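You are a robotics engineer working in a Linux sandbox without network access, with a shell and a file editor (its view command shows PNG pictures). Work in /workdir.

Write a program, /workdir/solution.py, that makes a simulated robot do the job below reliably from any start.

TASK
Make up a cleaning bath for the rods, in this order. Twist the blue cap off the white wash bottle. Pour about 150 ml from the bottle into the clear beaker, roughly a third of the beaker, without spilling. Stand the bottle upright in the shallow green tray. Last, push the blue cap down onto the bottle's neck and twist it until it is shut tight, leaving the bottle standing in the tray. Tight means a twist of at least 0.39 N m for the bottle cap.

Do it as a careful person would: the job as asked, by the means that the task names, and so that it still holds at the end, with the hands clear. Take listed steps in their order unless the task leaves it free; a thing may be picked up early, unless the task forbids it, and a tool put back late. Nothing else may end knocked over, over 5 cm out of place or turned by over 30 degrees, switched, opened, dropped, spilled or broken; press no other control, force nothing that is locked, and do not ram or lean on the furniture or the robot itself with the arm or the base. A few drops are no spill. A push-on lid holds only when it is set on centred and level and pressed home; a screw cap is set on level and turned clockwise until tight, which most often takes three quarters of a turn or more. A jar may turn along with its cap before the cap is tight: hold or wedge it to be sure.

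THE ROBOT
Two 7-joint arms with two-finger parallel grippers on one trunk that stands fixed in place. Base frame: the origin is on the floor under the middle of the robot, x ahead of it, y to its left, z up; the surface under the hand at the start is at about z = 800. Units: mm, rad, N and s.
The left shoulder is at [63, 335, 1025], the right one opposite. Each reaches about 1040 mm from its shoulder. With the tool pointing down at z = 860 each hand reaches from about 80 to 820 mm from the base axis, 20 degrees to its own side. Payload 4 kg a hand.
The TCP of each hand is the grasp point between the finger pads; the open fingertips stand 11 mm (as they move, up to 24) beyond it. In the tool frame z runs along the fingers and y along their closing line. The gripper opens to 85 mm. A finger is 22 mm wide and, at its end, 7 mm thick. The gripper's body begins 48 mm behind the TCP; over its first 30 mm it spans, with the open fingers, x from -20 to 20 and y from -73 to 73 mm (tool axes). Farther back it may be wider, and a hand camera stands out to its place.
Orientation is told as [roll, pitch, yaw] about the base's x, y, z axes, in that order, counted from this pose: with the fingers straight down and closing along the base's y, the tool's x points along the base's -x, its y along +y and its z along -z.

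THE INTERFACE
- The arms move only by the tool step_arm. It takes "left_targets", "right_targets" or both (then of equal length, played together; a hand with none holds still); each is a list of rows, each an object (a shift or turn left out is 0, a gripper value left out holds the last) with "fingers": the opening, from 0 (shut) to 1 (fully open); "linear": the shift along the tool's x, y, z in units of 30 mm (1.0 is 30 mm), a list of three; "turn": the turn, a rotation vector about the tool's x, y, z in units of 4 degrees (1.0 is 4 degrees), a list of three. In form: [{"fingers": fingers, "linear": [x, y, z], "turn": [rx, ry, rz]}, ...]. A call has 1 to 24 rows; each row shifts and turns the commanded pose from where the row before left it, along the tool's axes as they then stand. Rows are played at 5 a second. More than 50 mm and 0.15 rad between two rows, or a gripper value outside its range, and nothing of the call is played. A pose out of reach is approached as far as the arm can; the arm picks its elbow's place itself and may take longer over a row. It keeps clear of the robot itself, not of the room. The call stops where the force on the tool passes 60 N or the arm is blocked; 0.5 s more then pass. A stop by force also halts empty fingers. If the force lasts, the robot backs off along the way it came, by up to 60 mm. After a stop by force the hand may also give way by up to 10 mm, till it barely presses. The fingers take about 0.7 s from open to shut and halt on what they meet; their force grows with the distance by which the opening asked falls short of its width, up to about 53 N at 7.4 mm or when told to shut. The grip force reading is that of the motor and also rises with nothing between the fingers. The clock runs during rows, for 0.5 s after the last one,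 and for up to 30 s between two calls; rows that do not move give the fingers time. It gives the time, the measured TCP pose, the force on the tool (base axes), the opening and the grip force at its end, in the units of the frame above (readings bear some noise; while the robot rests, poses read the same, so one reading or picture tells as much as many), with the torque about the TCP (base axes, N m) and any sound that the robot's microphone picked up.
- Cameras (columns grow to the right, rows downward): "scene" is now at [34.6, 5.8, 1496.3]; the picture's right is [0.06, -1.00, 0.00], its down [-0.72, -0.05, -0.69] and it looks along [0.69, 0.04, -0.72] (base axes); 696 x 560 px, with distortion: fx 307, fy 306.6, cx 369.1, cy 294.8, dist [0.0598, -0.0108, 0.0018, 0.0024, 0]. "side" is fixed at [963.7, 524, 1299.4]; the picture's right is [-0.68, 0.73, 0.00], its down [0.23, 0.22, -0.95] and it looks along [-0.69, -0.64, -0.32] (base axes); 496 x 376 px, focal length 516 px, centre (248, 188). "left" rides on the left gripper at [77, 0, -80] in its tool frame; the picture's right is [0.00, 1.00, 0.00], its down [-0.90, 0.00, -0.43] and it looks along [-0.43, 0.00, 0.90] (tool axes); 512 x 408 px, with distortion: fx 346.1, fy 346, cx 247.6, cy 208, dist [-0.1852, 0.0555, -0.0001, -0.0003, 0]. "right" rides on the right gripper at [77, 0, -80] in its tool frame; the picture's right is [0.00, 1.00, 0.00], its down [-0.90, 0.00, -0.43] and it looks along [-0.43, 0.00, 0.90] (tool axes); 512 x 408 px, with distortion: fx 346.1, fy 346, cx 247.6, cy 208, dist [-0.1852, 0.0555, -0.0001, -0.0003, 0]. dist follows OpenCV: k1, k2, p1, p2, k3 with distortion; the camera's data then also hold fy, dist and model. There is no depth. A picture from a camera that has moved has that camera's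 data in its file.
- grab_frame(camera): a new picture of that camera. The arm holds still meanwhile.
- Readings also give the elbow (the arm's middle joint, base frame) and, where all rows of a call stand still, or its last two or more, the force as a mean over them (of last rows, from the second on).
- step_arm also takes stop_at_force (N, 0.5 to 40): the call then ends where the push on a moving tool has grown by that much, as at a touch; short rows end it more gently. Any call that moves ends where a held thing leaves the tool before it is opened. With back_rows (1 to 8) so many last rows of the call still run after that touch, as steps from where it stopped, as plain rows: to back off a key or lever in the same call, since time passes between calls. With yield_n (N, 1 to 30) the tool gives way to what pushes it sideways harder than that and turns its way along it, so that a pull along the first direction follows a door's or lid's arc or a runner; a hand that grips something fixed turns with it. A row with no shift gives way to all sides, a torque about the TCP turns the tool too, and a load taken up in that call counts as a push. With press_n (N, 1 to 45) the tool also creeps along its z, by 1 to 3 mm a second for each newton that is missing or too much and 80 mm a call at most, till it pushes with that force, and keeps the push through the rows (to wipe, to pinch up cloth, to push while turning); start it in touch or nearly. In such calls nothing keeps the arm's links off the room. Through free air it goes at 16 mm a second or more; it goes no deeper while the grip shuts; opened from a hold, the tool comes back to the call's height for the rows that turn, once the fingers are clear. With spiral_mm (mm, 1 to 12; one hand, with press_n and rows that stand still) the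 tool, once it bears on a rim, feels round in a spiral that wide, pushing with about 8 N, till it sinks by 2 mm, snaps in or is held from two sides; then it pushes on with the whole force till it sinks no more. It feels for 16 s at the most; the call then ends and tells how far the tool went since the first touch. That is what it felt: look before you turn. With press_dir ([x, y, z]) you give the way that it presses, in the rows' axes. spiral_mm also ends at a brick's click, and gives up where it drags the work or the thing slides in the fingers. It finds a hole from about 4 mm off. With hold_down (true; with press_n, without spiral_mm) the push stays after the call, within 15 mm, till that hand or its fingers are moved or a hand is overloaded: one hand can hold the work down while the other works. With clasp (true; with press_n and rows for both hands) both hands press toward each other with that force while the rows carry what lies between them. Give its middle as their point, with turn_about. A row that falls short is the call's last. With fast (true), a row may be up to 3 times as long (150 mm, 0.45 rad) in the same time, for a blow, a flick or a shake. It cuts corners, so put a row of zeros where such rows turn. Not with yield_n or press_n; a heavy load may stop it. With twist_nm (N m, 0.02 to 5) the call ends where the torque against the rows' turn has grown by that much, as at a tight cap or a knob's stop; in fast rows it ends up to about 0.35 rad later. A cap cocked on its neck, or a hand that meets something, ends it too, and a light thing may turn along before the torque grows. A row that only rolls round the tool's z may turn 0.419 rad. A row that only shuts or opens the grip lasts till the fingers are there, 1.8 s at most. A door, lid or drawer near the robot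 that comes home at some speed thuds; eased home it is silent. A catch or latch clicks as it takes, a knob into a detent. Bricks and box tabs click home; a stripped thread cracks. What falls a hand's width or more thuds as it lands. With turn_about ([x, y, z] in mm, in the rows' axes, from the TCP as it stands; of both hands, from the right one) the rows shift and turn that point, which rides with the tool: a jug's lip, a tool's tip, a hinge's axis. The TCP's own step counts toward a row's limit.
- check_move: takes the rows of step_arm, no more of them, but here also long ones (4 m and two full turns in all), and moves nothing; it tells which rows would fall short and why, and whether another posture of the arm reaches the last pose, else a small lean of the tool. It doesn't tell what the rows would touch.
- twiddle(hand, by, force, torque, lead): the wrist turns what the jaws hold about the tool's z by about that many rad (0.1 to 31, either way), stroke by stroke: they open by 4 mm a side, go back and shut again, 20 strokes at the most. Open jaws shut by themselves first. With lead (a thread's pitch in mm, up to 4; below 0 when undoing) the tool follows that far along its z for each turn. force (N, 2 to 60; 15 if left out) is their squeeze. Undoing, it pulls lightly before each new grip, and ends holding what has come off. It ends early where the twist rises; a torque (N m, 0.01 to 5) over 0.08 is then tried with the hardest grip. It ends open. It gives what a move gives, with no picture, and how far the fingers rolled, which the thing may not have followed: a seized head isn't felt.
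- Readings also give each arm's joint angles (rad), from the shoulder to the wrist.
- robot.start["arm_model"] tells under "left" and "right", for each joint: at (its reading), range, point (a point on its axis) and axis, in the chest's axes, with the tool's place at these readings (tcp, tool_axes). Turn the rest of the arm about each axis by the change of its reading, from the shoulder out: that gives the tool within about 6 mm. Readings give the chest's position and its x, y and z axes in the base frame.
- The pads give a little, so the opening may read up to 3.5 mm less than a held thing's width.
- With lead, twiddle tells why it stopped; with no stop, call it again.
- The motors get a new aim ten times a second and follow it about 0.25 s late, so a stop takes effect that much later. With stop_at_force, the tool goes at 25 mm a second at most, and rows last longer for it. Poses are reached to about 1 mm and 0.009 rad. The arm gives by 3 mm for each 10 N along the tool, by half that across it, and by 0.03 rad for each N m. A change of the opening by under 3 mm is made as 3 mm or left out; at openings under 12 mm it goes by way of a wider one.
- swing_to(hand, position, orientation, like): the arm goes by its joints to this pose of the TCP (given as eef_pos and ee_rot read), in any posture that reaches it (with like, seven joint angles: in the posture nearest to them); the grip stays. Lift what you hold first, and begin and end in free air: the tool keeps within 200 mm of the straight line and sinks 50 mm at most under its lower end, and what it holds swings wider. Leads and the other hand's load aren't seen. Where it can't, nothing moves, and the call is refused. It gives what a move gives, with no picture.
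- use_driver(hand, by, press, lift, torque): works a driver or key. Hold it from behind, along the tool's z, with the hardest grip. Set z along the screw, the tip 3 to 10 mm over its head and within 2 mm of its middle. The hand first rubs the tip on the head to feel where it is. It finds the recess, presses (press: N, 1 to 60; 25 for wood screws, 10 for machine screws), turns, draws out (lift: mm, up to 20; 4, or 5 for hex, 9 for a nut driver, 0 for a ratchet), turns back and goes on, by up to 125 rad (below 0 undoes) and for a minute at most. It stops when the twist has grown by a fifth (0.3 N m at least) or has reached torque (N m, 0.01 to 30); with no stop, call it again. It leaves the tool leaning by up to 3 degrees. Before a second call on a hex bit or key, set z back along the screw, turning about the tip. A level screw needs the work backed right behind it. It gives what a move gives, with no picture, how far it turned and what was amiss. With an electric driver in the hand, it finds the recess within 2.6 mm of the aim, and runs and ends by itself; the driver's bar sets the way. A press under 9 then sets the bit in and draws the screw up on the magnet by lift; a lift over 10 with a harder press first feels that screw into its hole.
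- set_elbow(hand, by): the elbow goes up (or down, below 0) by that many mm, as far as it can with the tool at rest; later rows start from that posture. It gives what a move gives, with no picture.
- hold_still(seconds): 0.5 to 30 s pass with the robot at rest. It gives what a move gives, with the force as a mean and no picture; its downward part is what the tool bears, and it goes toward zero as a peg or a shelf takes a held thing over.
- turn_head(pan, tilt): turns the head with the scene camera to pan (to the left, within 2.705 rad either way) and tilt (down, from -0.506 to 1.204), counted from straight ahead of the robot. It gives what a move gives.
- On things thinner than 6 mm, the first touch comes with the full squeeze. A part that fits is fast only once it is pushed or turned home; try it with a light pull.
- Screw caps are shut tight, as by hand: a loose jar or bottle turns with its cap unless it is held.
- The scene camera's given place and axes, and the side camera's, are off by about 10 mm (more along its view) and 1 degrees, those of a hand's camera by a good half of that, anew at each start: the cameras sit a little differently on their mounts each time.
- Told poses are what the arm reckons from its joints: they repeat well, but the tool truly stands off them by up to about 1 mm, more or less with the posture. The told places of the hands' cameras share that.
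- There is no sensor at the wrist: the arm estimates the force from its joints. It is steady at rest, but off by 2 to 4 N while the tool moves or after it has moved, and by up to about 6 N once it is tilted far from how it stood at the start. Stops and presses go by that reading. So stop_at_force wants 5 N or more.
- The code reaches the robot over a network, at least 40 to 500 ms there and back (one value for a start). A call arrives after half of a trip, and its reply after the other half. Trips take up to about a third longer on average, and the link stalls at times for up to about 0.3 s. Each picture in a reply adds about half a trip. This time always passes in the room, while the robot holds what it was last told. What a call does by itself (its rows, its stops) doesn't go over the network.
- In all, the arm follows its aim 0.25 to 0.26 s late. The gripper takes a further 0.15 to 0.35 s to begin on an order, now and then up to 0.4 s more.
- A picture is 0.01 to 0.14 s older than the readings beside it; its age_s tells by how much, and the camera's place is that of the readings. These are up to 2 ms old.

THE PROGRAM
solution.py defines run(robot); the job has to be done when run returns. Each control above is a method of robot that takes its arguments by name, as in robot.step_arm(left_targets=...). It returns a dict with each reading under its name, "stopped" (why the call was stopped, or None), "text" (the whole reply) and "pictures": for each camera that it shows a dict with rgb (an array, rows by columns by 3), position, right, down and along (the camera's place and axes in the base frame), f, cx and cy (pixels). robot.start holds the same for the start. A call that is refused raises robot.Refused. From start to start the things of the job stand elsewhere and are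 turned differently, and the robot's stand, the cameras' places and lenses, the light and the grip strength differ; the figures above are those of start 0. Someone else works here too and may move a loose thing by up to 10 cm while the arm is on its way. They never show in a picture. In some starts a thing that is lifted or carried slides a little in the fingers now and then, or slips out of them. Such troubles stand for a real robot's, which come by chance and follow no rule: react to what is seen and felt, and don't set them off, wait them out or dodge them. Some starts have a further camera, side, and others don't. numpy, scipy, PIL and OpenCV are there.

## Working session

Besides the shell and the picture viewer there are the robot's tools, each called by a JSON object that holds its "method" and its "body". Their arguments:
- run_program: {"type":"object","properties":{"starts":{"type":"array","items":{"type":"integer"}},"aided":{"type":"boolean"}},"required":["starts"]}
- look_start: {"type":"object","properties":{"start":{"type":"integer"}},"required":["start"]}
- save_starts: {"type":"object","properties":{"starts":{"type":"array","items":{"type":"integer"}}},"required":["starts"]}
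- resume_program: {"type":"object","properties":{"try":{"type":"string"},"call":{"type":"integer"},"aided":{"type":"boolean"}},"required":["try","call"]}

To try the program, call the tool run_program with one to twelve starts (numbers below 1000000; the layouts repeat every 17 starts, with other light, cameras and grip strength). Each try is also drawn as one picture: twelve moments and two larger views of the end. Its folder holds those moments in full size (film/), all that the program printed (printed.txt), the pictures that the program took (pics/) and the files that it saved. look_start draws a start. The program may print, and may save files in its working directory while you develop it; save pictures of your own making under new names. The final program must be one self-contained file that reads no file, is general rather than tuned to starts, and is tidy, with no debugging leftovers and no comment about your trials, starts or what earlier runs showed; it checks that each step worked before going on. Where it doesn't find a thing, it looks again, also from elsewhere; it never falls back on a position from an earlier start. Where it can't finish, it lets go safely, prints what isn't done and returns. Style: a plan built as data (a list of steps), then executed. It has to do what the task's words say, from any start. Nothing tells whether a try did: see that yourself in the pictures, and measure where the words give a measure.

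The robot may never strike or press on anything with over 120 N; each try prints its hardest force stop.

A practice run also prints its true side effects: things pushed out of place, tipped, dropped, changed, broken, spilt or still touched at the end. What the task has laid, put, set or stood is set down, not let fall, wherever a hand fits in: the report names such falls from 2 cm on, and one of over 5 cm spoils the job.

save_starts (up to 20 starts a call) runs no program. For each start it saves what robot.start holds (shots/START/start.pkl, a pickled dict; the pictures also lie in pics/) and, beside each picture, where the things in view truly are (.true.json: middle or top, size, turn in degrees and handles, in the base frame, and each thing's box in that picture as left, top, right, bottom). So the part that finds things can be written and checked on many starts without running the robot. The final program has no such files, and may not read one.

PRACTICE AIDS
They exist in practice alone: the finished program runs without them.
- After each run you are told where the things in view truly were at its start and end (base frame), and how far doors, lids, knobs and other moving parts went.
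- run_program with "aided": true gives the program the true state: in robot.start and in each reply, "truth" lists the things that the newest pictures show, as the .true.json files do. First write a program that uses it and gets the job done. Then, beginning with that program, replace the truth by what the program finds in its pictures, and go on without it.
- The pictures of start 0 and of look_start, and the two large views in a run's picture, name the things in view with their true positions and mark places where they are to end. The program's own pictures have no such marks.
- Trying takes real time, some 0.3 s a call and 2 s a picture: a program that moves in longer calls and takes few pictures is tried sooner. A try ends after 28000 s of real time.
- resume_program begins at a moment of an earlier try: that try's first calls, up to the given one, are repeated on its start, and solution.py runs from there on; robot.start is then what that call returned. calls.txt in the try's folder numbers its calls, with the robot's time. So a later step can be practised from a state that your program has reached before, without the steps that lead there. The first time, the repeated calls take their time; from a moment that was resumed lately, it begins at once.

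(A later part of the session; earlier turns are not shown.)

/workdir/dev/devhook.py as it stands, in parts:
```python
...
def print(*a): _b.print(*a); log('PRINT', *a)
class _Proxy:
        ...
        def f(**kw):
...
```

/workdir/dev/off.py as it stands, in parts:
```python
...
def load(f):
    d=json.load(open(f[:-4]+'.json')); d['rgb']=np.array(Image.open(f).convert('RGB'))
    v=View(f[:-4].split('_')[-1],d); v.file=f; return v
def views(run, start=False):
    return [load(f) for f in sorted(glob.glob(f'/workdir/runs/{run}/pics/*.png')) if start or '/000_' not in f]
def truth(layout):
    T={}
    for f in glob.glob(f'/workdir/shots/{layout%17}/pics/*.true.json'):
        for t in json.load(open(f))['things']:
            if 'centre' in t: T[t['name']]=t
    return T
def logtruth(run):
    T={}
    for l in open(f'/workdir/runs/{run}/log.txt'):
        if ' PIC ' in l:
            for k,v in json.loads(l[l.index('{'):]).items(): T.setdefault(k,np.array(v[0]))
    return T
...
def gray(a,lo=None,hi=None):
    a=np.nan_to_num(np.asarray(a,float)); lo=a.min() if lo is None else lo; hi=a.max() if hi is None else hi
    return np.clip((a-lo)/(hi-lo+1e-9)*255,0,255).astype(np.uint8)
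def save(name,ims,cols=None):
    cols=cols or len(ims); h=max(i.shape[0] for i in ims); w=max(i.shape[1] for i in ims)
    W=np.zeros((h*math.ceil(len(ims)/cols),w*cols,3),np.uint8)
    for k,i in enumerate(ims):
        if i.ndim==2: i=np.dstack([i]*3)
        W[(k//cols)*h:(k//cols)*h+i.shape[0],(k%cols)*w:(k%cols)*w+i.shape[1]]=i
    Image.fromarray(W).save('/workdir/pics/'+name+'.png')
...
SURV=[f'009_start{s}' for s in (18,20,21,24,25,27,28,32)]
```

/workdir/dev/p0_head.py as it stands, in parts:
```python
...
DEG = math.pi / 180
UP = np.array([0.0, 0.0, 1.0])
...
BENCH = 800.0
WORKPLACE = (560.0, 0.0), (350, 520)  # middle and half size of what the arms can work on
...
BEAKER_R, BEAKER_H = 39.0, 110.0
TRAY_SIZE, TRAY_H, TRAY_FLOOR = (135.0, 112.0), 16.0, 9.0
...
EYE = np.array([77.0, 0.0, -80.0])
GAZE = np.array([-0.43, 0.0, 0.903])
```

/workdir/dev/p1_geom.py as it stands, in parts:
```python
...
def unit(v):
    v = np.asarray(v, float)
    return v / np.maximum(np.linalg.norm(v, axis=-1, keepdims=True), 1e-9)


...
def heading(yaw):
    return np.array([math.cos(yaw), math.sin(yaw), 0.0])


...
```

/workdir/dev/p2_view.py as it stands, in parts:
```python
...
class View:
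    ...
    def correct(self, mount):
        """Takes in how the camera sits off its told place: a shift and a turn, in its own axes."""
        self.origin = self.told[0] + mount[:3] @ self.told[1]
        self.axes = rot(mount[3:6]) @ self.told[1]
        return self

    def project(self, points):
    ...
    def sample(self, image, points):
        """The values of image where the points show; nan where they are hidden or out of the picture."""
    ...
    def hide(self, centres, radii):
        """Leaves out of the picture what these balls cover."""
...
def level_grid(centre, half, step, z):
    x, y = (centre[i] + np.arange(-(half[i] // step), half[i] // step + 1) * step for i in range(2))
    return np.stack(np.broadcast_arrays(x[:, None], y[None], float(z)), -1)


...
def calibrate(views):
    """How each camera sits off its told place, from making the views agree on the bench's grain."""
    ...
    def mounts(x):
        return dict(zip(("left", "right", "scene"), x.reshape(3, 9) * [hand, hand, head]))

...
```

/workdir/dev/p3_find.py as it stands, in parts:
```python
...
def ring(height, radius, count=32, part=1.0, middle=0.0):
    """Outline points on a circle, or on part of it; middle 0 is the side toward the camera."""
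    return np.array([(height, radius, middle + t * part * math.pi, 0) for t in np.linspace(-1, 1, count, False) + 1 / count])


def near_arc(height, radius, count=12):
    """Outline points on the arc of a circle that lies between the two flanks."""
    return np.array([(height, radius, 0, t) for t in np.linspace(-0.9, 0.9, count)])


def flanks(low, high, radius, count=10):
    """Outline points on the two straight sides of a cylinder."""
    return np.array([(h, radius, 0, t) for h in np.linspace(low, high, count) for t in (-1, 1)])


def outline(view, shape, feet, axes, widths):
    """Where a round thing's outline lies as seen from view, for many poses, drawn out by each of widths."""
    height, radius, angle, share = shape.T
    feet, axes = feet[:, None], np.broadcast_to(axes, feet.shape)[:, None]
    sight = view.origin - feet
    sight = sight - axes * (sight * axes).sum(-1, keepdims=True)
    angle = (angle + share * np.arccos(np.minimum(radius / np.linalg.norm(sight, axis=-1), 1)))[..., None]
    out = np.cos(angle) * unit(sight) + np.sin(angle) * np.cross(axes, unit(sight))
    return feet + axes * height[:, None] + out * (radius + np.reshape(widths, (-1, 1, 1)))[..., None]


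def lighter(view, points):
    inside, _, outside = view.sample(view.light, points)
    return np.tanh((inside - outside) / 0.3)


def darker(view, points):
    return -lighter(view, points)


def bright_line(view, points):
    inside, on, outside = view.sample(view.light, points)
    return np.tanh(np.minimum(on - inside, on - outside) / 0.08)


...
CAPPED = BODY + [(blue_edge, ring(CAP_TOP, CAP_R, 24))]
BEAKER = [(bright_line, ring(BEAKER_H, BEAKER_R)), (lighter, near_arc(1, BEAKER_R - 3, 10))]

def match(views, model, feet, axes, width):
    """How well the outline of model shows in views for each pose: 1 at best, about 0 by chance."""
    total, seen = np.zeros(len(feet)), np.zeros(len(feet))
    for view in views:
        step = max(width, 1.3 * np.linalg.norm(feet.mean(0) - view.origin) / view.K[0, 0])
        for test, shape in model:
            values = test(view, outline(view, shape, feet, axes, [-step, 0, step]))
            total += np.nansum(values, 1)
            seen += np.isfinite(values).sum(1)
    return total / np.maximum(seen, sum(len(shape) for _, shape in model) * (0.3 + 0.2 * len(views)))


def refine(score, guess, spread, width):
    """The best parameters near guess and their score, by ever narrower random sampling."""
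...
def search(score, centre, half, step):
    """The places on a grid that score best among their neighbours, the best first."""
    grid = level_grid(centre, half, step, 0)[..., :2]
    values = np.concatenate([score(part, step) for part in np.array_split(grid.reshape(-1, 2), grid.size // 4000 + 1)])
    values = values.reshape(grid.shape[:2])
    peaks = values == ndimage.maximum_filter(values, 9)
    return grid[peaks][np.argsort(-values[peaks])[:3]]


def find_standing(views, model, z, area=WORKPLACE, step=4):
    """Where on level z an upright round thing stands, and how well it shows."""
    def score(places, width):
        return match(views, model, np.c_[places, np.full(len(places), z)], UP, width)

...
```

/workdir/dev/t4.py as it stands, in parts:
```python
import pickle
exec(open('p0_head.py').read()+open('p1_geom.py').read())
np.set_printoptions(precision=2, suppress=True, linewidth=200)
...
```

View /workdir/pics/m.png

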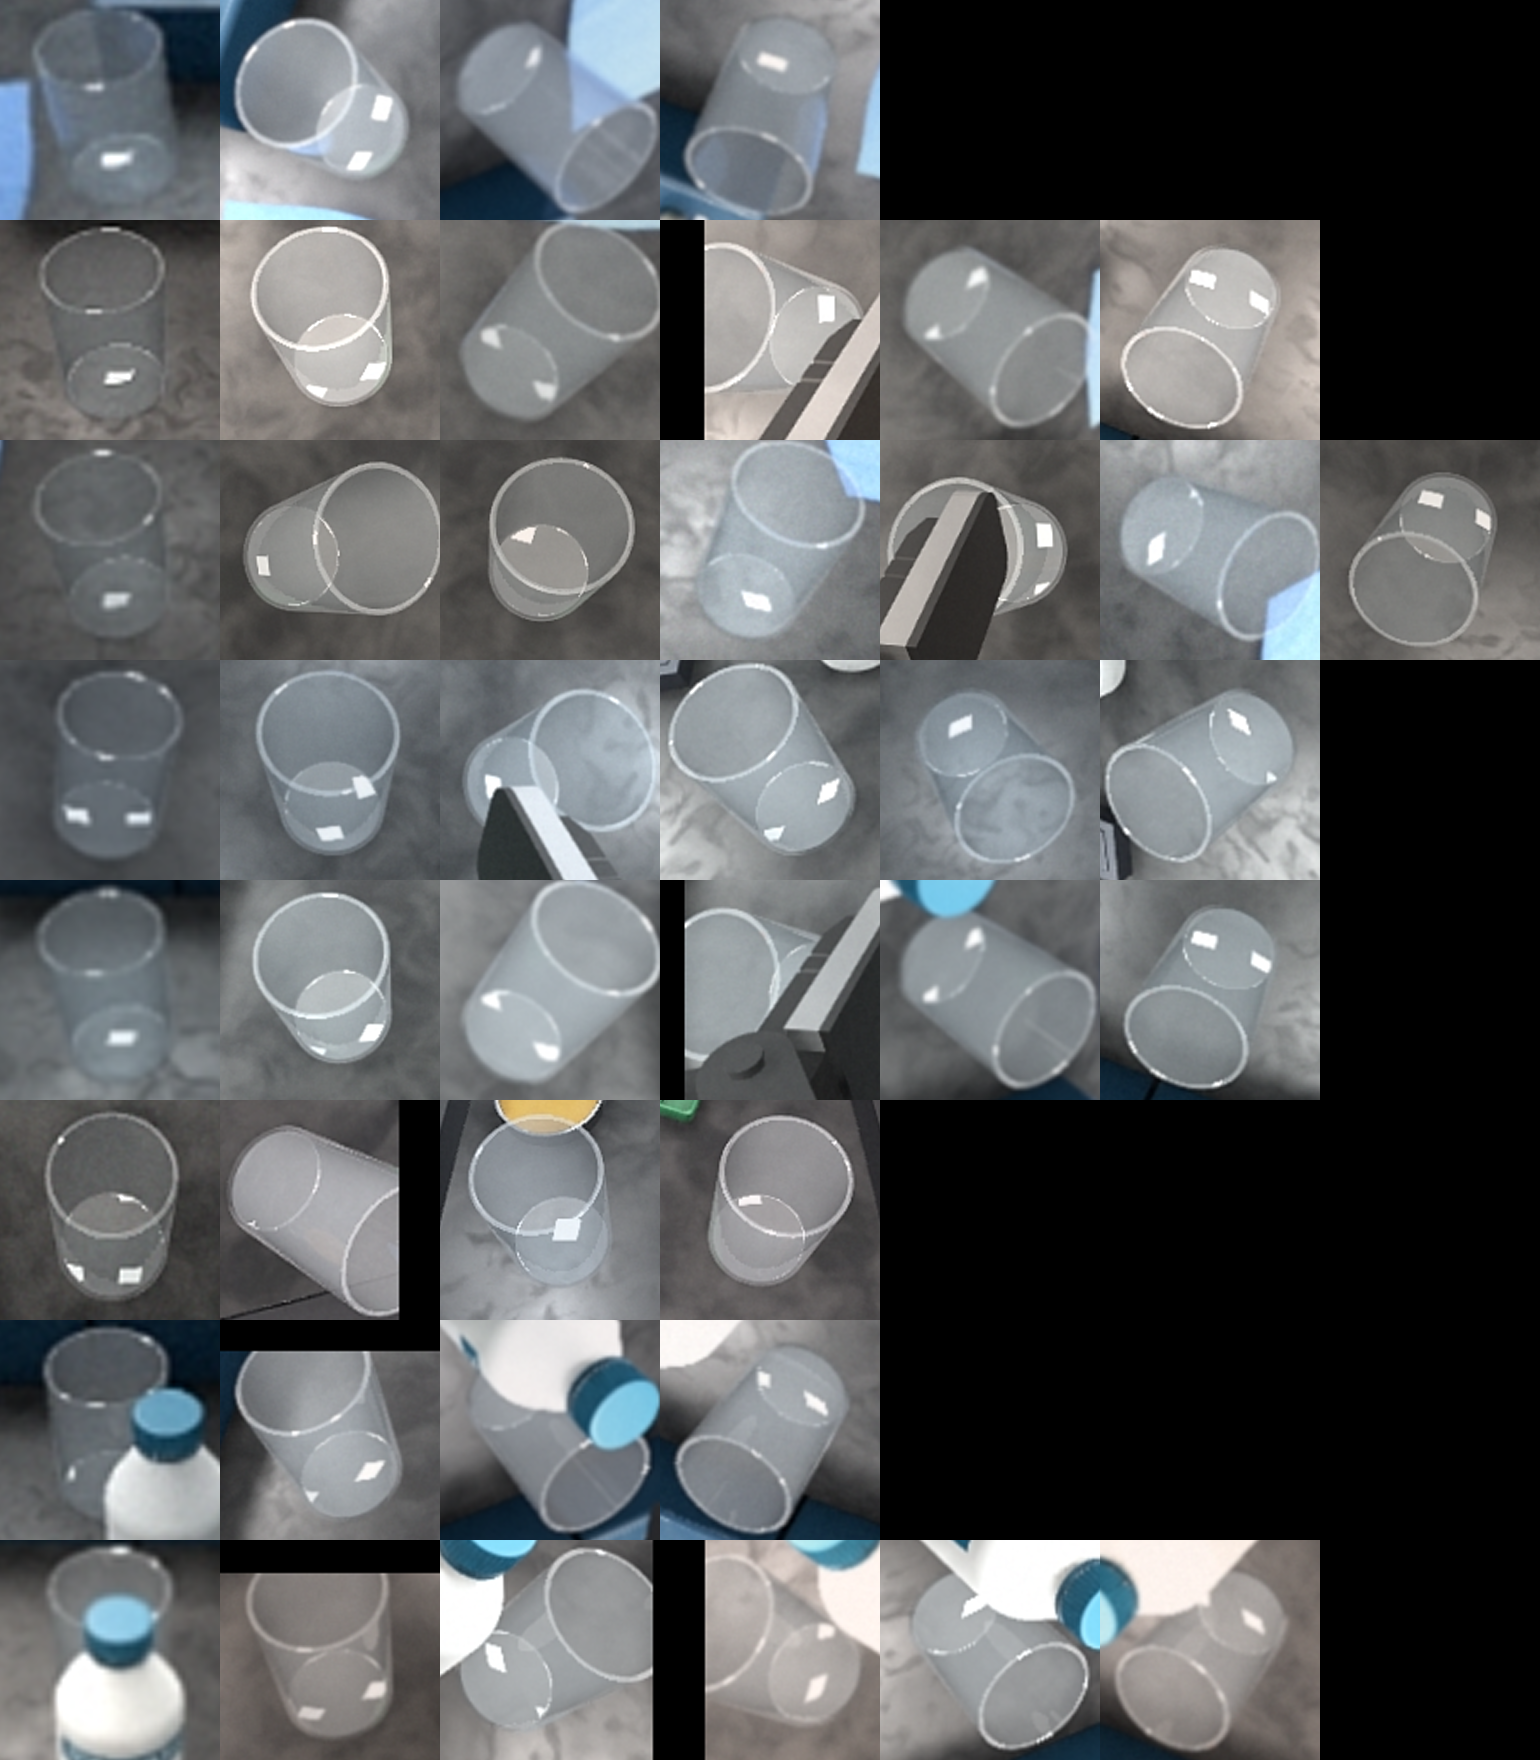

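```bash
cd /workdir/dev; cat >> off.py <<'EOF'
def survey(run):
    V=views(run); M=pickle.load(open('/workdir/dev/mounts.pkl','rb')) if os.path.exists('/workdir/dev/mounts.pkl') else {}
    if run not in M:
        M[run]=calibrate(V[:9]); pickle.dump(M,open('/workdir/dev/mounts.pkl','wb'))
    return [v.correct(M[run][v.camera]) for v in V], logtruth(run)
EOF
cat > t9.py <<'EOF'
exec(open('/workdir/dev/off.py').read())
acc={}
for run in SURV[1:6]:
    V,T=survey(run)
    for v in V[:8]:
        c=np.r_[T['beaker'][:2],800.]
        px=v.project(c+UP*55); h,w=v.light.shape
        if not(60<px[0]<w-60 and 60<px[1]<h-100): continue
        def sc(P,width): return match([v],[(bright_line,ring(109,37.8))],np.c_[P,np.full(len(P),800)],UP,max(width,2.5))
        p,q=refine(sc,c[:2],[2,2],3); f=np.r_[p,800][None]
        ws=np.arange(-6,6.1,0.5)
        for name,shape in dict(rim=ring(109,38,64),fl20=flanks(10,30,38),fl50=flanks(40,60,38),fl85=flanks(75,95,38),base=near_arc(0,38),floor=ring(4,34,16,0.4,math.pi)).items():
            val=v.sample(v.light,outline(v,shape,f,UP,ws))[:,0]
            acc.setdefault(name,[]).append(np.nanmean(val-val[-1:],1))
        print(run,v.file[-13:],(p-c[:2]).round(1),round(q,2))
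print(ws)
for k,a in acc.items(): print(k,(np.nanmean(a,0)*100).round().astype(int))
EOF
python3 t9.py 2>/dev/null
```

```text
009_start20 /005_left.png [ 0.3 -1.3] 0.77
009_start20 006_right.png [-0.1  0.5] 0.29
009_start20 009_right.png [0.3 0.1] 0.53
009_start20 /012_left.png [ 0.5 -1.9] 0.94
009_start21 /005_left.png [0.9 0.8] 0.89
009_start21 006_right.png [-0.7  0.6] 0.52
009_start21 009_right.png [-0.4  1.2] 0.49
009_start21 /012_left.png [0.6 0.8] 0.98
009_start21 /016_left.png [0.9 0. ] 0.95
009_start24 /005_left.png [-0.4 -1.4] 0.68
009_start24 006_right.png [-1.8 -2.4] 0.72
009_start24 /008_left.png [-0.6 -1.2] 0.81
009_start24 009_right.png [-1.1 -2.1] 0.56
009_start24 013_right.png [-0.  -2.5] 0.92
009_start25 /005_left.png [-0.4 -1. ] 0.89
009_start25 006_right.png [ 0.2 -0.7] 0.56
009_start25 009_right.png [ 0.3 -0.4] 0.68
009_start25 /012_left.png [-0.1 -1.2] 0.95
009_start27 /008_left.png [-0.3  0.2] 0.96
009_start27 009_right.png [ 0.  -0.1] 0.74
[-6.  -5.5 -5.  -4.5 -4.  -3.5 -3.  -2.5 -2.  -1.5 -1.  -0.5  0.   0.5  1.   1.5  2.   2.5  3.   3.5  4.   4.5  5.   5.5  6. ]
rim [17 17 17 17 17 17 18 20 22 25 29 33 35 36 34 31 25 19 13  9  5  3  2  1  0]
fl20 [32 32 31 30 29 28 27 27 26 25 24 21 18 14  9  6  3  2  1  0  0  0  0  0  0]
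fl50 [22 21 20 20 19 19 19 19 20 20 20 20 19 16 12  8  5  2  1  0  0  0  0  0  0]
fl85 [26 26 26 27 28 28 29 30 30 29 28 26 24 21 17 13  9  5  2  1  0  0  0  0  0]
base [33 31 29 26 23 20 18 16 14 12  9  6  3  1  0 -1 -1 -1 -1 -1  0  0  0  0  0]
floor [16 16 16 16 16 16 16 17 17 17 17 16 15 13 11  8  6  4  2  1  1  0  0  0  0]
```

```bash
cd /workdir/dev; python3 - <<'EOF'
s=open('p3_find.py').read()
s=s.replace("BEAKER = [(bright_line, ring(BEAKER_H, BEAKER_R)), (lighter, near_arc(1, BEAKER_R - 3, 10))]",
"BEAKER = [(bright_line, ring(BEAKER_H - 1, BEAKER_R - 0.7, 24)),\n          (hazier, np.r_[near_arc(3, BEAKER_R - 1.5, 8), flanks(10, 95, BEAKER_R, 6)])]")
s=s.replace('''def darker(''','''def hazier(view, points):
    inside, _, outside = view.sample(view.light, points)
    return np.tanh((inside - outside) / 0.12)


def darker(''')
s=s.replace("np.tanh(np.minimum(on - inside, on - outside) / 0.08)","np.tanh(np.minimum(on - inside, on - outside) / 0.08 + 0.3)")
s=s.replace("1.3 * np.linalg","1.5 * np.linalg")
s=s.replace('''    def score(places, width):
        return match(views, model, np.c_[places, np.full(len(places), z)], UP, width)''','''    def score(places, width):
        return match(views, model, np.c_[places, np.full(len(places), z)], UP, max(width, 2.5))''')
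open('p3_find.py','w').write(s)
EOF
cat > t7.py <<'EOF'
exec(open('/workdir/dev/off.py').read())
def cands(views, model, z, area=WORKPLACE, step=4):
    def score(places, width): return match(views, model, np.c_[places, np.full(len(places), z)], UP, max(width, 2.5))
    return sorted((refine(score, place, [step] * 2, step) for place in search(score, *area, step)),key=lambda f:-f[1])
for run in SURV:
    V,T=survey(run)
    out=[]
    t=time.time(); c=cands(V,BEAKER,800,step=5); out+= [[((p-T['beaker'][:2]).round(0).tolist(),round(q,2)) for p,q in c],round(time.time()-t,1)]
    t=time.time(); c=cands(V[-1:],BEAKER,800,step=4); out+= ['sc',[((p-T['beaker'][:2]).round(0).tolist(),round(q,2)) for p,q in c]]
    print(run,*out)
EOF
python3 t7.py
```

```text
009_start18 [([-1.0, -1.0], 0.52), ([-74.0, -227.0], 0.41), ([-423.0, 62.0], 0.28)] 4.5 sc [([-3.0, 0.0], 0.45), ([39.0, 12.0], 0.36), ([-461.0, -300.0], 0.35)]
009_start20 [([0.0, -1.0], 0.59), ([135.0, -187.0], 0.46), ([-192.0, -500.0], 0.22)] 3.8 sc [([133.0, -188.0], 0.44), ([-286.0, 72.0], 0.39), ([-172.0, -525.0], 0.32)]
009_start21 [([0.0, 1.0], 0.73), ([102.0, -224.0], 0.44), ([-272.0, -120.0], 0.29)] 5.1 sc [([1.0, -0.0], 0.47), ([-275.0, -120.0], 0.43), ([-335.0, 154.0], 0.38)]
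009_start24 [([-1.0, -2.0], 0.71), ([-37.0, -149.0], 0.35), ([-270.0, 59.0], 0.25)] 5.6 sc [([-1.0, -1.0], 0.77), ([-273.0, 65.0], 0.4), ([-374.0, 325.0], 0.35)]
009_start25 [([0.0, -1.0], 0.65), ([-169.0, -132.0], 0.44), ([-359.0, 160.0], 0.32)] 5.7 sc [([-397.0, 352.0], 0.34), ([-308.0, 297.0], 0.32), ([261.0, -637.0], 0.3)]
009_start27 [([-1.0, -0.0], 0.91), ([264.0, -93.0], 0.44), ([400.0, 512.0], 0.29)] 5.6 sc [([0.0, -1.0], 0.98), ([-30.0, 118.0], 0.41), ([263.0, -89.0], 0.41)]
009_start28 [([1.0, 0.0], 0.53), ([-135.0, -39.0], 0.45), ([-273.0, -429.0], 0.28)] 5.1 sc [([-138.0, -41.0], 0.38), ([-2.0, 0.0], 0.38), ([-80.0, -40.0], 0.34)]
009_start32 [([1.0, 0.0], 0.5), ([-115.0, -9.0], 0.44), ([-224.0, 110.0], 0.24)] 4.6 sc [([-1.0, -0.0], 0.44), ([36.0, 208.0], 0.36), ([-255.0, -468.0], 0.35)]
```

```bash
cd /workdir/dev; python3 - <<'EOF'
s=open('p3_find.py').read()
a=s.index('def outline('); b=s.index('def lighter(')
s=s[:a]+'''def outline(view, shape, feet, axes, width):
    """Points just inside, on and just outside the outline of a round thing, for many poses of it."""
    height, radius, angle, share = shape.T
    axes = np.broadcast_to(axes, feet.shape)
    rise = ((view.origin - feet) * axes).sum(1, keepdims=True)
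    toward = view.origin - feet - rise * axes
    away = np.linalg.norm(toward, axis=1, keepdims=True)
    frame = np.stack([unit(toward), np.cross(axes, unit(toward)), axes], 1)
    angle = angle + share * np.arccos(np.minimum(radius / away, 1))
    out = np.stack([np.cos(angle), np.sin(angle), 0 * angle], -1)
    on = out * radius[:, None] + UP * height[:, None]
    sight = unit(on - np.c_[away, 0 * away, rise][:, None])
    across = unit(out - sight * np.einsum("...i,...i", out, sight)[..., None]) @ frame
    return feet[:, None] + on @ frame + width * np.array([-1, 0, 1])[:, None, None, None] * across


'''+s[b:]
s=s.replace("[-step, 0, step]))","step))")
s=s.replace('''    return np.tanh((inside - outside) / 0.12)''','''    return np.tanh((inside - outside) / 0.1) * (np.abs(inside - outside) < 0.8)''')
s=s.replace("np.argsort(-values[peaks])[:3]","np.argsort(-values[peaks])[:5]")
open('p3_find.py','w').write(s)
s=open('p1_geom.py').read()
s=s.replace("return v / np.maximum(np.linalg.norm(v, axis=-1, keepdims=True), 1e-9)",'return v / np.sqrt(np.einsum("...i,...i", v, v) + 1e-18)[..., None]')
open('p1_geom.py','w').write(s)
s=open('t7.py').read()
s=s.replace("    out=[]\n","    out=[]\n    b=np.r_[T['bottle'][:2],800]\n    for v in V: v.hide(b+UP*np.array([15,40,65,90,115,140,175])[:,None],[42]*6+[26])\n").replace("for p,q in c]","for p,q in c[:3]]")
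open('t7.py','w').write(s)
EOF
python3 t7.py
```

```text
009_start18 [([-1.0, -1.0], 0.53), ([-424.0, 62.0], 0.23), ([-289.0, -591.0], 0.21)] 7.2 sc [([-149.0, -179.0], 0.44), ([-3.0, 0.0], 0.43), ([-461.0, -300.0], 0.37)]
009_start20 [([0.0, -1.0], 0.64), ([-369.0, 350.0], 0.24), ([-51.0, 368.0], 0.23)] 7.8 sc [([-286.0, 72.0], 0.38), ([-0.0, 1.0], 0.37), ([-362.0, -217.0], 0.34)]
009_start21 [([0.0, 1.0], 0.76), ([74.0, 332.0], 0.24), ([365.0, -511.0], 0.24)] 7.6 sc [([0.0, -0.0], 0.51), ([-275.0, -120.0], 0.42), ([-335.0, 154.0], 0.39)]
009_start24 [([-1.0, -2.0], 0.76), ([-308.0, 514.0], 0.26), ([-271.0, 58.0], 0.23)] 8.1 sc [([-1.0, -1.0], 0.82), ([-139.0, -181.0], 0.41), ([-77.0, -89.0], 0.4)]
009_start25 [([-0.0, -1.0], 0.7), ([259.0, -639.0], 0.29), ([-359.0, 160.0], 0.25)] 6.8 sc [([-396.0, 351.0], 0.35), ([-308.0, 296.0], 0.35), ([-92.0, -399.0], 0.3)]
009_start27 [([-0.0, -0.0], 0.93), ([600.0, -517.0], 0.25), ([606.0, -481.0], 0.25)] 8.4 sc [([0.0, -1.0], 0.99), ([582.0, 98.0], 0.38), ([15.0, 442.0], 0.37)]
009_start28 [([1.0, 0.0], 0.63), ([-130.0, 438.0], 0.23), ([-454.0, 432.0], 0.2)] 8.1 sc [([-2.0, -0.0], 0.54), ([-204.0, 23.0], 0.35), ([-141.0, -347.0], 0.33)]
009_start32 [([1.0, 0.0], 0.67), ([-389.0, 405.0], 0.26), ([-154.0, -373.0], 0.22)] 8.5 sc [([-2.0, -0.0], 0.46), ([-453.0, -401.0], 0.35), ([35.0, 208.0], 0.35)]
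```

```bash
cd /workdir/dev; cat >> p3_find.py <<'EOF'
def mean_seen(values, least):
    """The mean over the last axis of what was seen, made smaller where fewer than least values were."""
    return np.nansum(values, -1) / np.maximum(np.isfinite(values).sum(-1), least)


def find_tray(views, area=WORKPLACE):
    """The middle of the tray, and how well its green rim shows."""
    z, half = BENCH + TRAY_H - 3, np.array(TRAY_SIZE) / 2 - 1
    along = np.linspace(-0.85, 0.85, 8)
    border = np.array([p for side in (-1, 1) for t in along for p in (side + 1j * t, t + 1j * side)])
    normal = np.trunc(border.real) + 1j * np.trunc(border.imag)
    border = border.real * half[0] + 1j * border.imag * half[1]

    def green(places, offsets):
        points = (places[:, :1] + 1j * places[:, 1:2]) + offsets
        points = np.stack([points.real, points.imag, np.full(points.shape, z)], -1)
        return np.concatenate([np.clip(view.sample(view.green, points) / 0.15, 0, 1) for view in views], -1)

    def filled(places, _):
        return mean_seen(green(places, 0.7 * border[::2] * np.exp(2j * np.arange(16))), 8 + 3 * len(views))

    def framed(poses, width):
        inside, outside = (green(poses, (border + side * max(width, 2.5) * normal) * np.exp(1j * poses[:, 2:]))
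                           for side in (-1, 1))
        return mean_seen(inside - outside, 12 + 6 * len(views))

    fits = [refine(framed, [*place, yaw], [10, 10, 0.4], 18)
            for place in search(filled, *area, 10)[:2] for yaw in np.arange(3) * math.pi / 3]
    pose, quality = max(fits, key=lambda found: found[1])
    return np.array([pose[0], pose[1], BENCH + TRAY_FLOOR]), quality


def bare_bench(view):
    """1 where the picture shows bare bench: wide stretches that are grey and have no sharp edge."""
    edge = cv2.morphologyEx(view.light, cv2.MORPH_GRADIENT, np.ones((3, 3)))
    calm = (edge < 0.2) & (np.abs(view.blue) < 0.15) & (view.green < 0.08) & (view.hidden == 0)
    regions, count = ndimage.label(ndimage.minimum_filter(calm, 5))
    labels = np.arange(count + 1)
    usual = np.nanmedian(view.sample(view.light, level_grid(*WORKPLACE, 20, BENCH)))
    wide = (np.bincount(regions.ravel()) > 0.004 * regions.size) & (labels > 0)
    return ndimage.maximum_filter((wide & (ndimage.mean(view.light, regions, labels) < usual + 0.45))[regions], 3)


def carve(views):
    """For a grid over the workplace: the height below which no view has seen through to bare bench."""
    grid, levels = level_grid(*WORKPLACE, CELL, BENCH), np.arange(8, CLUTTER_H, 8)
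    points = grid + UP * levels[:, None, None, None]
    free = np.any([view.sample(bare_bench(view), points) > 0.5 for view in views], 0)
    return BENCH + 8 * np.argmax(np.r_[free, np.ones_like(free[:1])], 0) + 4


EOF
sed -i 's/^WORKPLACE = .*/&\nCELL, CLUTTER_H = 10, 165/' p0_head.py
cat > t10.py <<'EOF'
exec(open('/workdir/dev/off.py').read())
ims=[]
F=np.array([[0,s*y,z] for s in(-1,1) for y,z in ((47,12),(47,0),(48,-12),(50,-24),(54,-36),(62,-48))],float)
for run in SURV:
    V,T=survey(run)
    for v in V:
        if v.camera!='scene':
            loc=(F-EYE)@np.array([[0,1,0],[-.903,0,-.43],GAZE]).T
            v.hide(v.told[0]+loc@v.told[1],[18]*12)
    t=time.time(); p,q=find_tray(V); print(run,(p-T['tray']).round(1),round(q,2),round(time.time()-t,1),end=' ')
    t=time.time(); p,q=find_tray(V[-1:]); print((p-T['tray']).round(1),round(q,2),round(time.time()-t,1),end=' ')
    t=time.time(); H=carve(V); print(round(time.time()-t,1))
    im=cv2.applyColorMap(gray(H,800,970),cv2.COLORMAP_TURBO)[::-1,::-1,::-1]
    ims.append(cv2.resize(im,None,fx=4.8,fy=4.8,interpolation=cv2.INTER_NEAREST))
    if run==SURV[2]:
        b=[]
        for v in V[:3]+V[5:]:
            a=v.rgb.copy(); a[bare_bench(v)>0,0]=200; b.append(cv2.resize(a,(504,380)))
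save('m',ims+b,4)
EOF
python3 t10.py
```

```text
009_start18 [-0.3 -7.7  1. ] 0.39 1.7 [-3.6  5.4  1. ] 0.34 0.3 0.2
009_start20 [-6.1  3.4  1. ] 0.38 1.8 [-10.6   3.7   1. ] 0.39 0.3 0.2
009_start21 [ 4.5 -3.4  1. ] 0.47 1.7 [-6.8  3.2  1. ] 0.41 0.3 0.2
009_start24 [ 2.8 -5.4  1. ] 0.5 1.8 [-8.6  4.8  1. ] 0.39 0.4 0.3
009_start25 [-4.6  2.9  1. ] 0.41 1.9 [-9.5 -4.5  1. ] 0.35 0.3 0.3
009_start27 [5.1 0.1 1. ] 0.48 1.8 [-8.7 -0.7  1. ] 0.45 0.3 0.2
009_start28 [-2. -5.  1.] 0.37 1.8 [-7.3 -5.3  1. ] 0.35 0.3 0.2
009_start32 [-5.6 14.8  1. ] 0.46 1.9 [-7.3 -4.3  1. ] 0.38 0.4 0.2
```

View /workdir/pics/m.png

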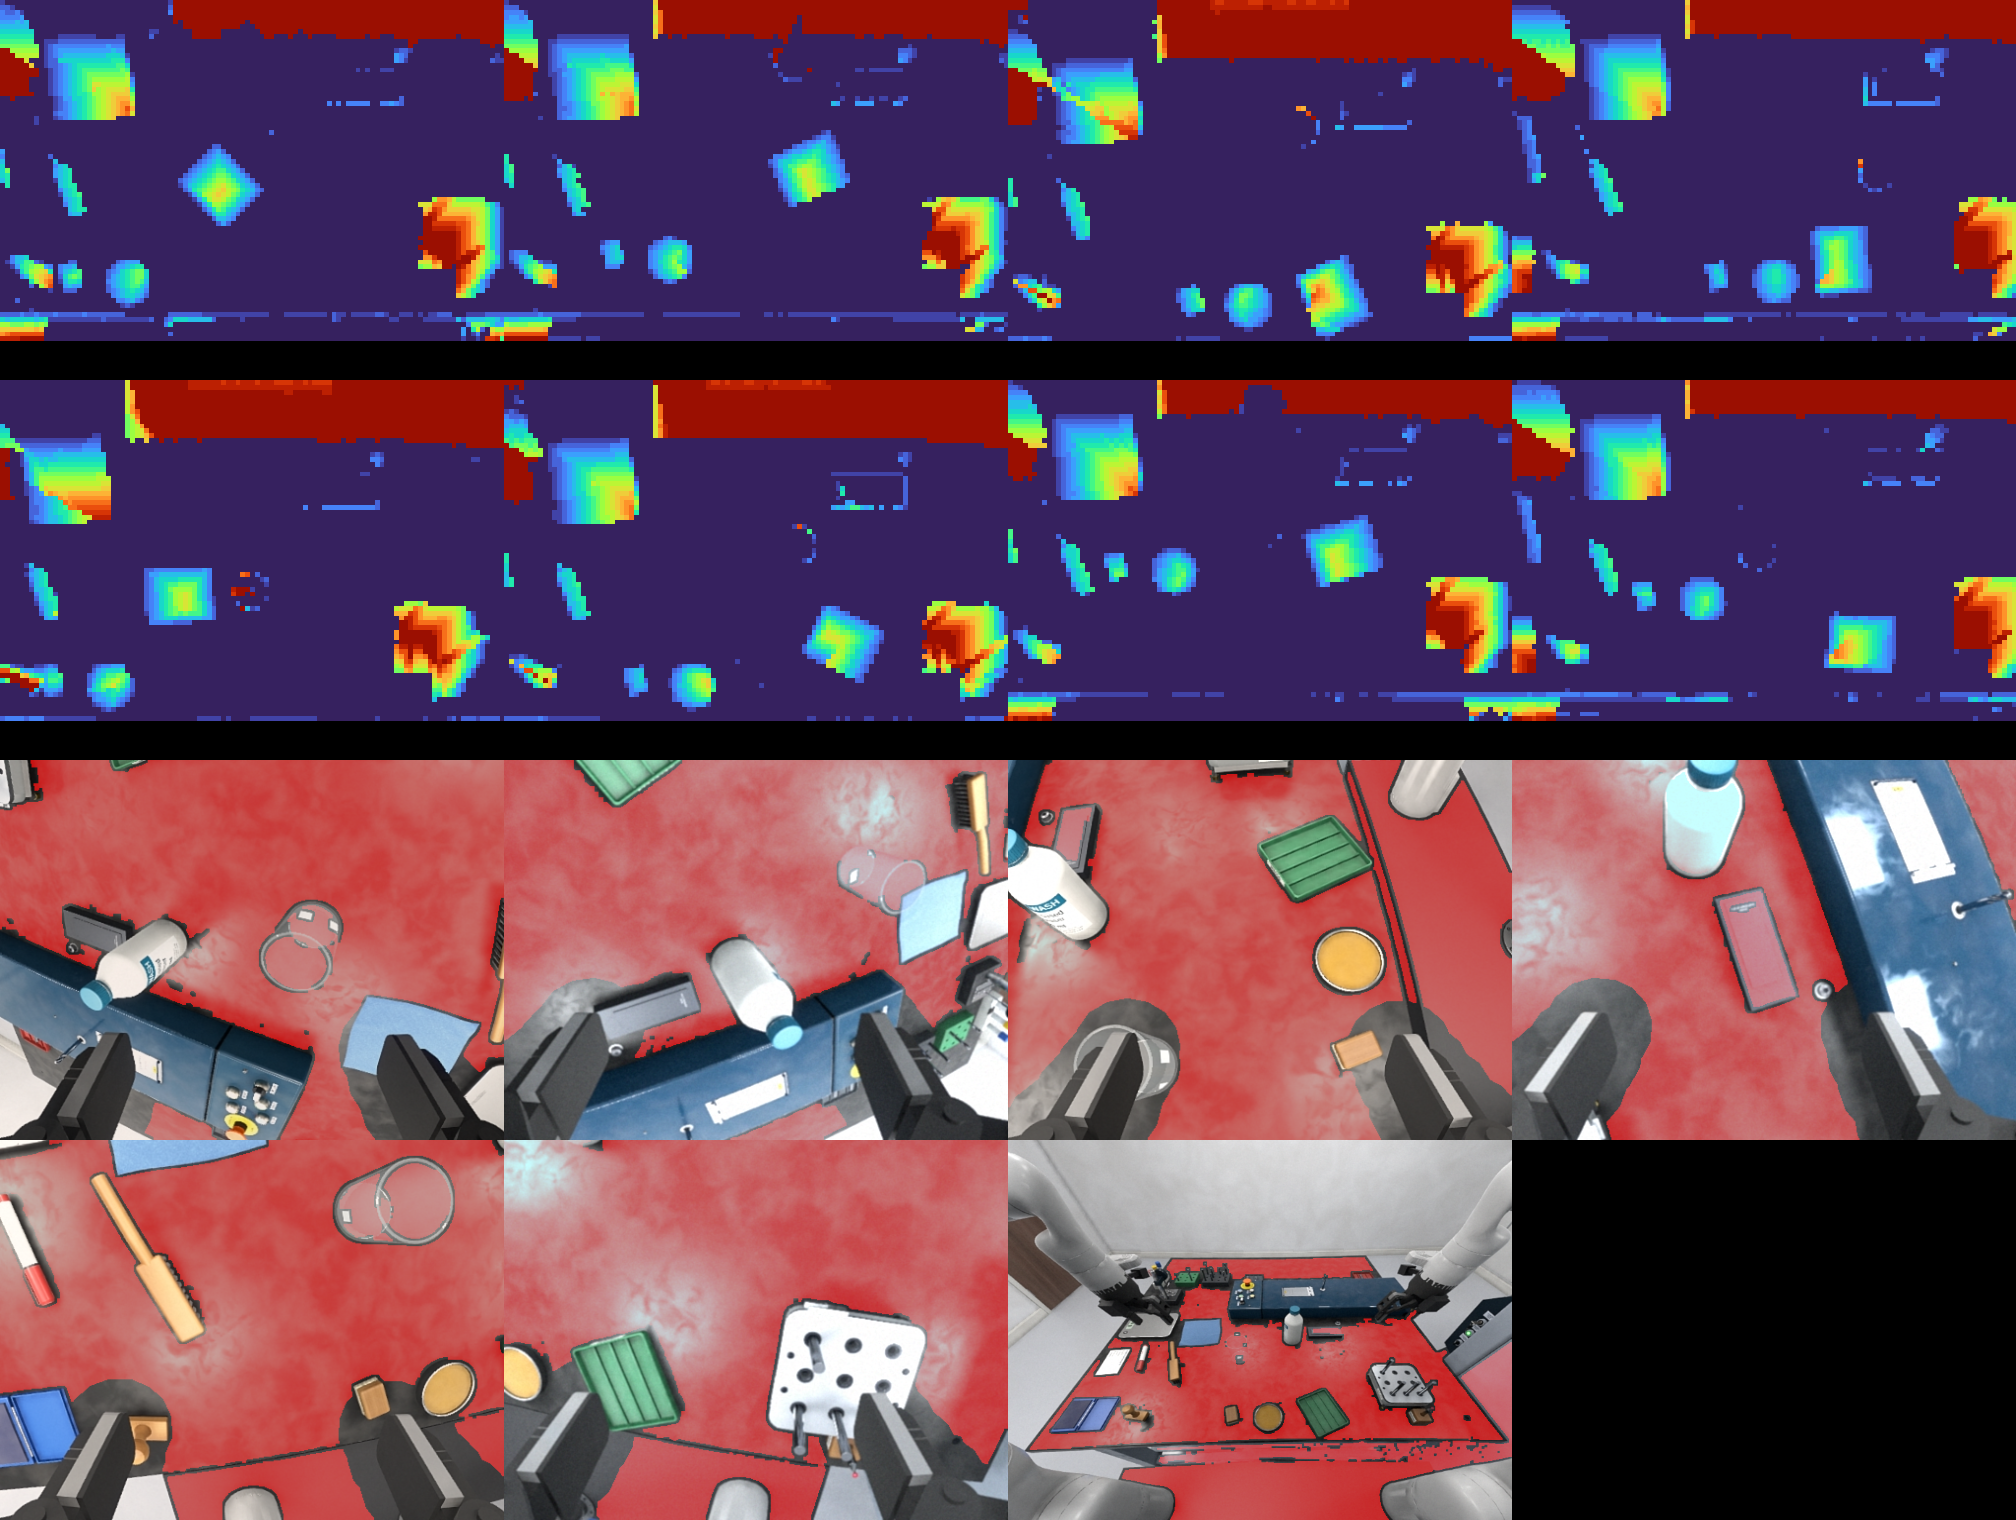

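```bash
cd /workdir/dev; python3 - <<'EOF'
s=open('p3_find.py').read()
a=s.index('def bare_bench(')
s=s[:a]+'''def bare_bench(view):
    """Where the picture shows bare bench: wide stretches that are dull grey and have no sharp edge."""
    edge = cv2.morphologyEx(view.light, cv2.MORPH_GRADIENT, np.ones((3, 3)))
    usual = np.nanmedian(view.sample(view.light, level_grid(*WORKPLACE, 20, BENCH)))
    calm = (edge < 0.18) & (view.light < usual + 0.6) & (np.abs(view.blue) < 0.15) & (view.green < 0.08)
    regions = ndimage.label(ndimage.minimum_filter(calm & (view.hidden == 0), 5))[0]
    wide = np.bincount(regions.ravel()) > 0.04 * regions.size
    return ndimage.maximum_filter(wide[regions] & (regions > 0), 3)


def clutter_heights(views):
    """For a grid over the workplace: how high something may stand there, as no view saw past it."""
    grid = level_grid(*WORKPLACE, CELL, BENCH)
    points = grid + UP * np.arange(4, CLUTTER_H, 8)[:, None, None, None]
    bare = np.array([view.sample(bare_bench(view), points) for view in views])
    filled = np.logical_and.accumulate(~(bare > 0.5).any(0))
    footing = ndimage.maximum_filter(filled[0], 3).astype(float)
    standing = np.zeros_like(filled)
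    for view, seen in zip(views, np.isfinite(bare)):
        behind = points + (points - view.origin) * (BENCH - points[..., 2:]) / (points[..., 2:] - view.origin[2])
        cells = np.moveaxis((behind - grid[0, 0])[..., :2] / CELL, -1, 0)
        standing |= filled & seen & (ndimage.map_coordinates(footing, cells, order=0) == 0)
    heights = 8.0 * filled.sum(0)
    things, count = ndimage.label(filled[0])
    share = ndimage.sum(standing.sum(0), things, range(count + 1)) / (1 + ndimage.sum(heights / 8, things, range(count + 1)))
    return BENCH + np.where(share[things] < 0.05, np.minimum(heights, FLAT_H), heights), share[things]


'''
open('p3_find.py','w').write(s)
s=open('t10.py').read()
s=s.replace("H=carve(V);","H,sh=clutter_heights(V);").replace("    if run==SURV[2]:","    L,n=ndimage.label(H>800)\n    for k in range(1,n+1):\n        if (L==k).sum()>10:\n            c=ndimage.center_of_mass(L==k); ims[-1]=np.ascontiguousarray(ims[-1]); cv2.putText(ims[-1],'%.2f'%sh[L==k][0],(int((H.shape[1]-c[1])*4.8)-15,int((H.shape[0]-c[0])*4.8)),0,0.45,(255,255,255))\n    if 0:").replace("ims+b","ims")
s=s.replace("    t=time.time(); p,q=find_tray(V)","""    yaw=(truth(int(run[9:])).get('green rod tray') or {'yaw':0})['yaw']*DEG; a=np.arange(-80,81,1.)
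    if yaw:
      for ax,ot in ((heading(yaw),heading(yaw+math.pi/2)),(heading(yaw+math.pi/2),heading(yaw))):
        P=np.r_[T['tray'][:2],814]+a[:,None,None]*ax+np.linspace(-40,40,9)[None,:,None]*ot
        g=np.nanmean([v.sample(v.green,P) for v in V[:8]],(0,2)); k=np.where(g>0.5*np.nanmedian(g[40:120]))[0]; print(a[k[0]],a[k[-1]],round(np.nanmedian(g[40:120]),2),end=' | ')
    t=time.time(); p,q=find_tray(V)""")
open('t10.py','w').write(s)
EOF
sed -i 's/^CELL, CLUTTER_H = .*/CELL, FLAT_H, CLUTTER_H = 10, 24, 160/' p0_head.py
python3 t10.py 2>&1 | grep -v Warn
```

```text
-70.0 69.0 0.22 | -59.0 58.0 0.23 | 009_start18 [-0.3 -7.7  1. ] 0.39 1.6 [-3.6  5.4  1. ] 0.34 0.2 0.3
-70.0 72.0 0.22 | -57.0 58.0 0.22 | 009_start20 [-6.1  3.4  1. ] 0.38 1.7 [-10.6   3.7   1. ] 0.39 0.3 0.3
-68.0 69.0 0.23 | -59.0 58.0 0.23 | 009_start21 [ 4.5 -3.4  1. ] 0.47 1.8 [-6.8  3.2  1. ] 0.41 0.3 0.4
009_start24 [ 2.8 -5.4  1. ] 0.5 1.6 [-8.6  4.8  1. ] 0.39 0.3 0.3
-69.0 68.0 0.22 | -56.0 58.0 0.22 | 009_start25 [-4.6  2.9  1. ] 0.41 1.7 [-9.5 -4.5  1. ] 0.35 0.2 0.2
-69.0 70.0 0.23 | -58.0 57.0 0.23 | 009_start27 [5.1 0.1 1. ] 0.48 1.5 [-8.7 -0.7  1. ] 0.45 0.2 0.5
-69.0 70.0 0.21 | -57.0 58.0 0.21 | 009_start28 [-2. -5.  1.] 0.37 2.2 [-7.3 -5.3  1. ] 0.35 0.4 0.5
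-69.0 69.0 0.22 | -57.0 58.0 0.21 | 009_start32 [-5.6 14.8  1. ] 0.46 2.0 [-7.3 -4.3  1. ] 0.38 0.3 0.3
```

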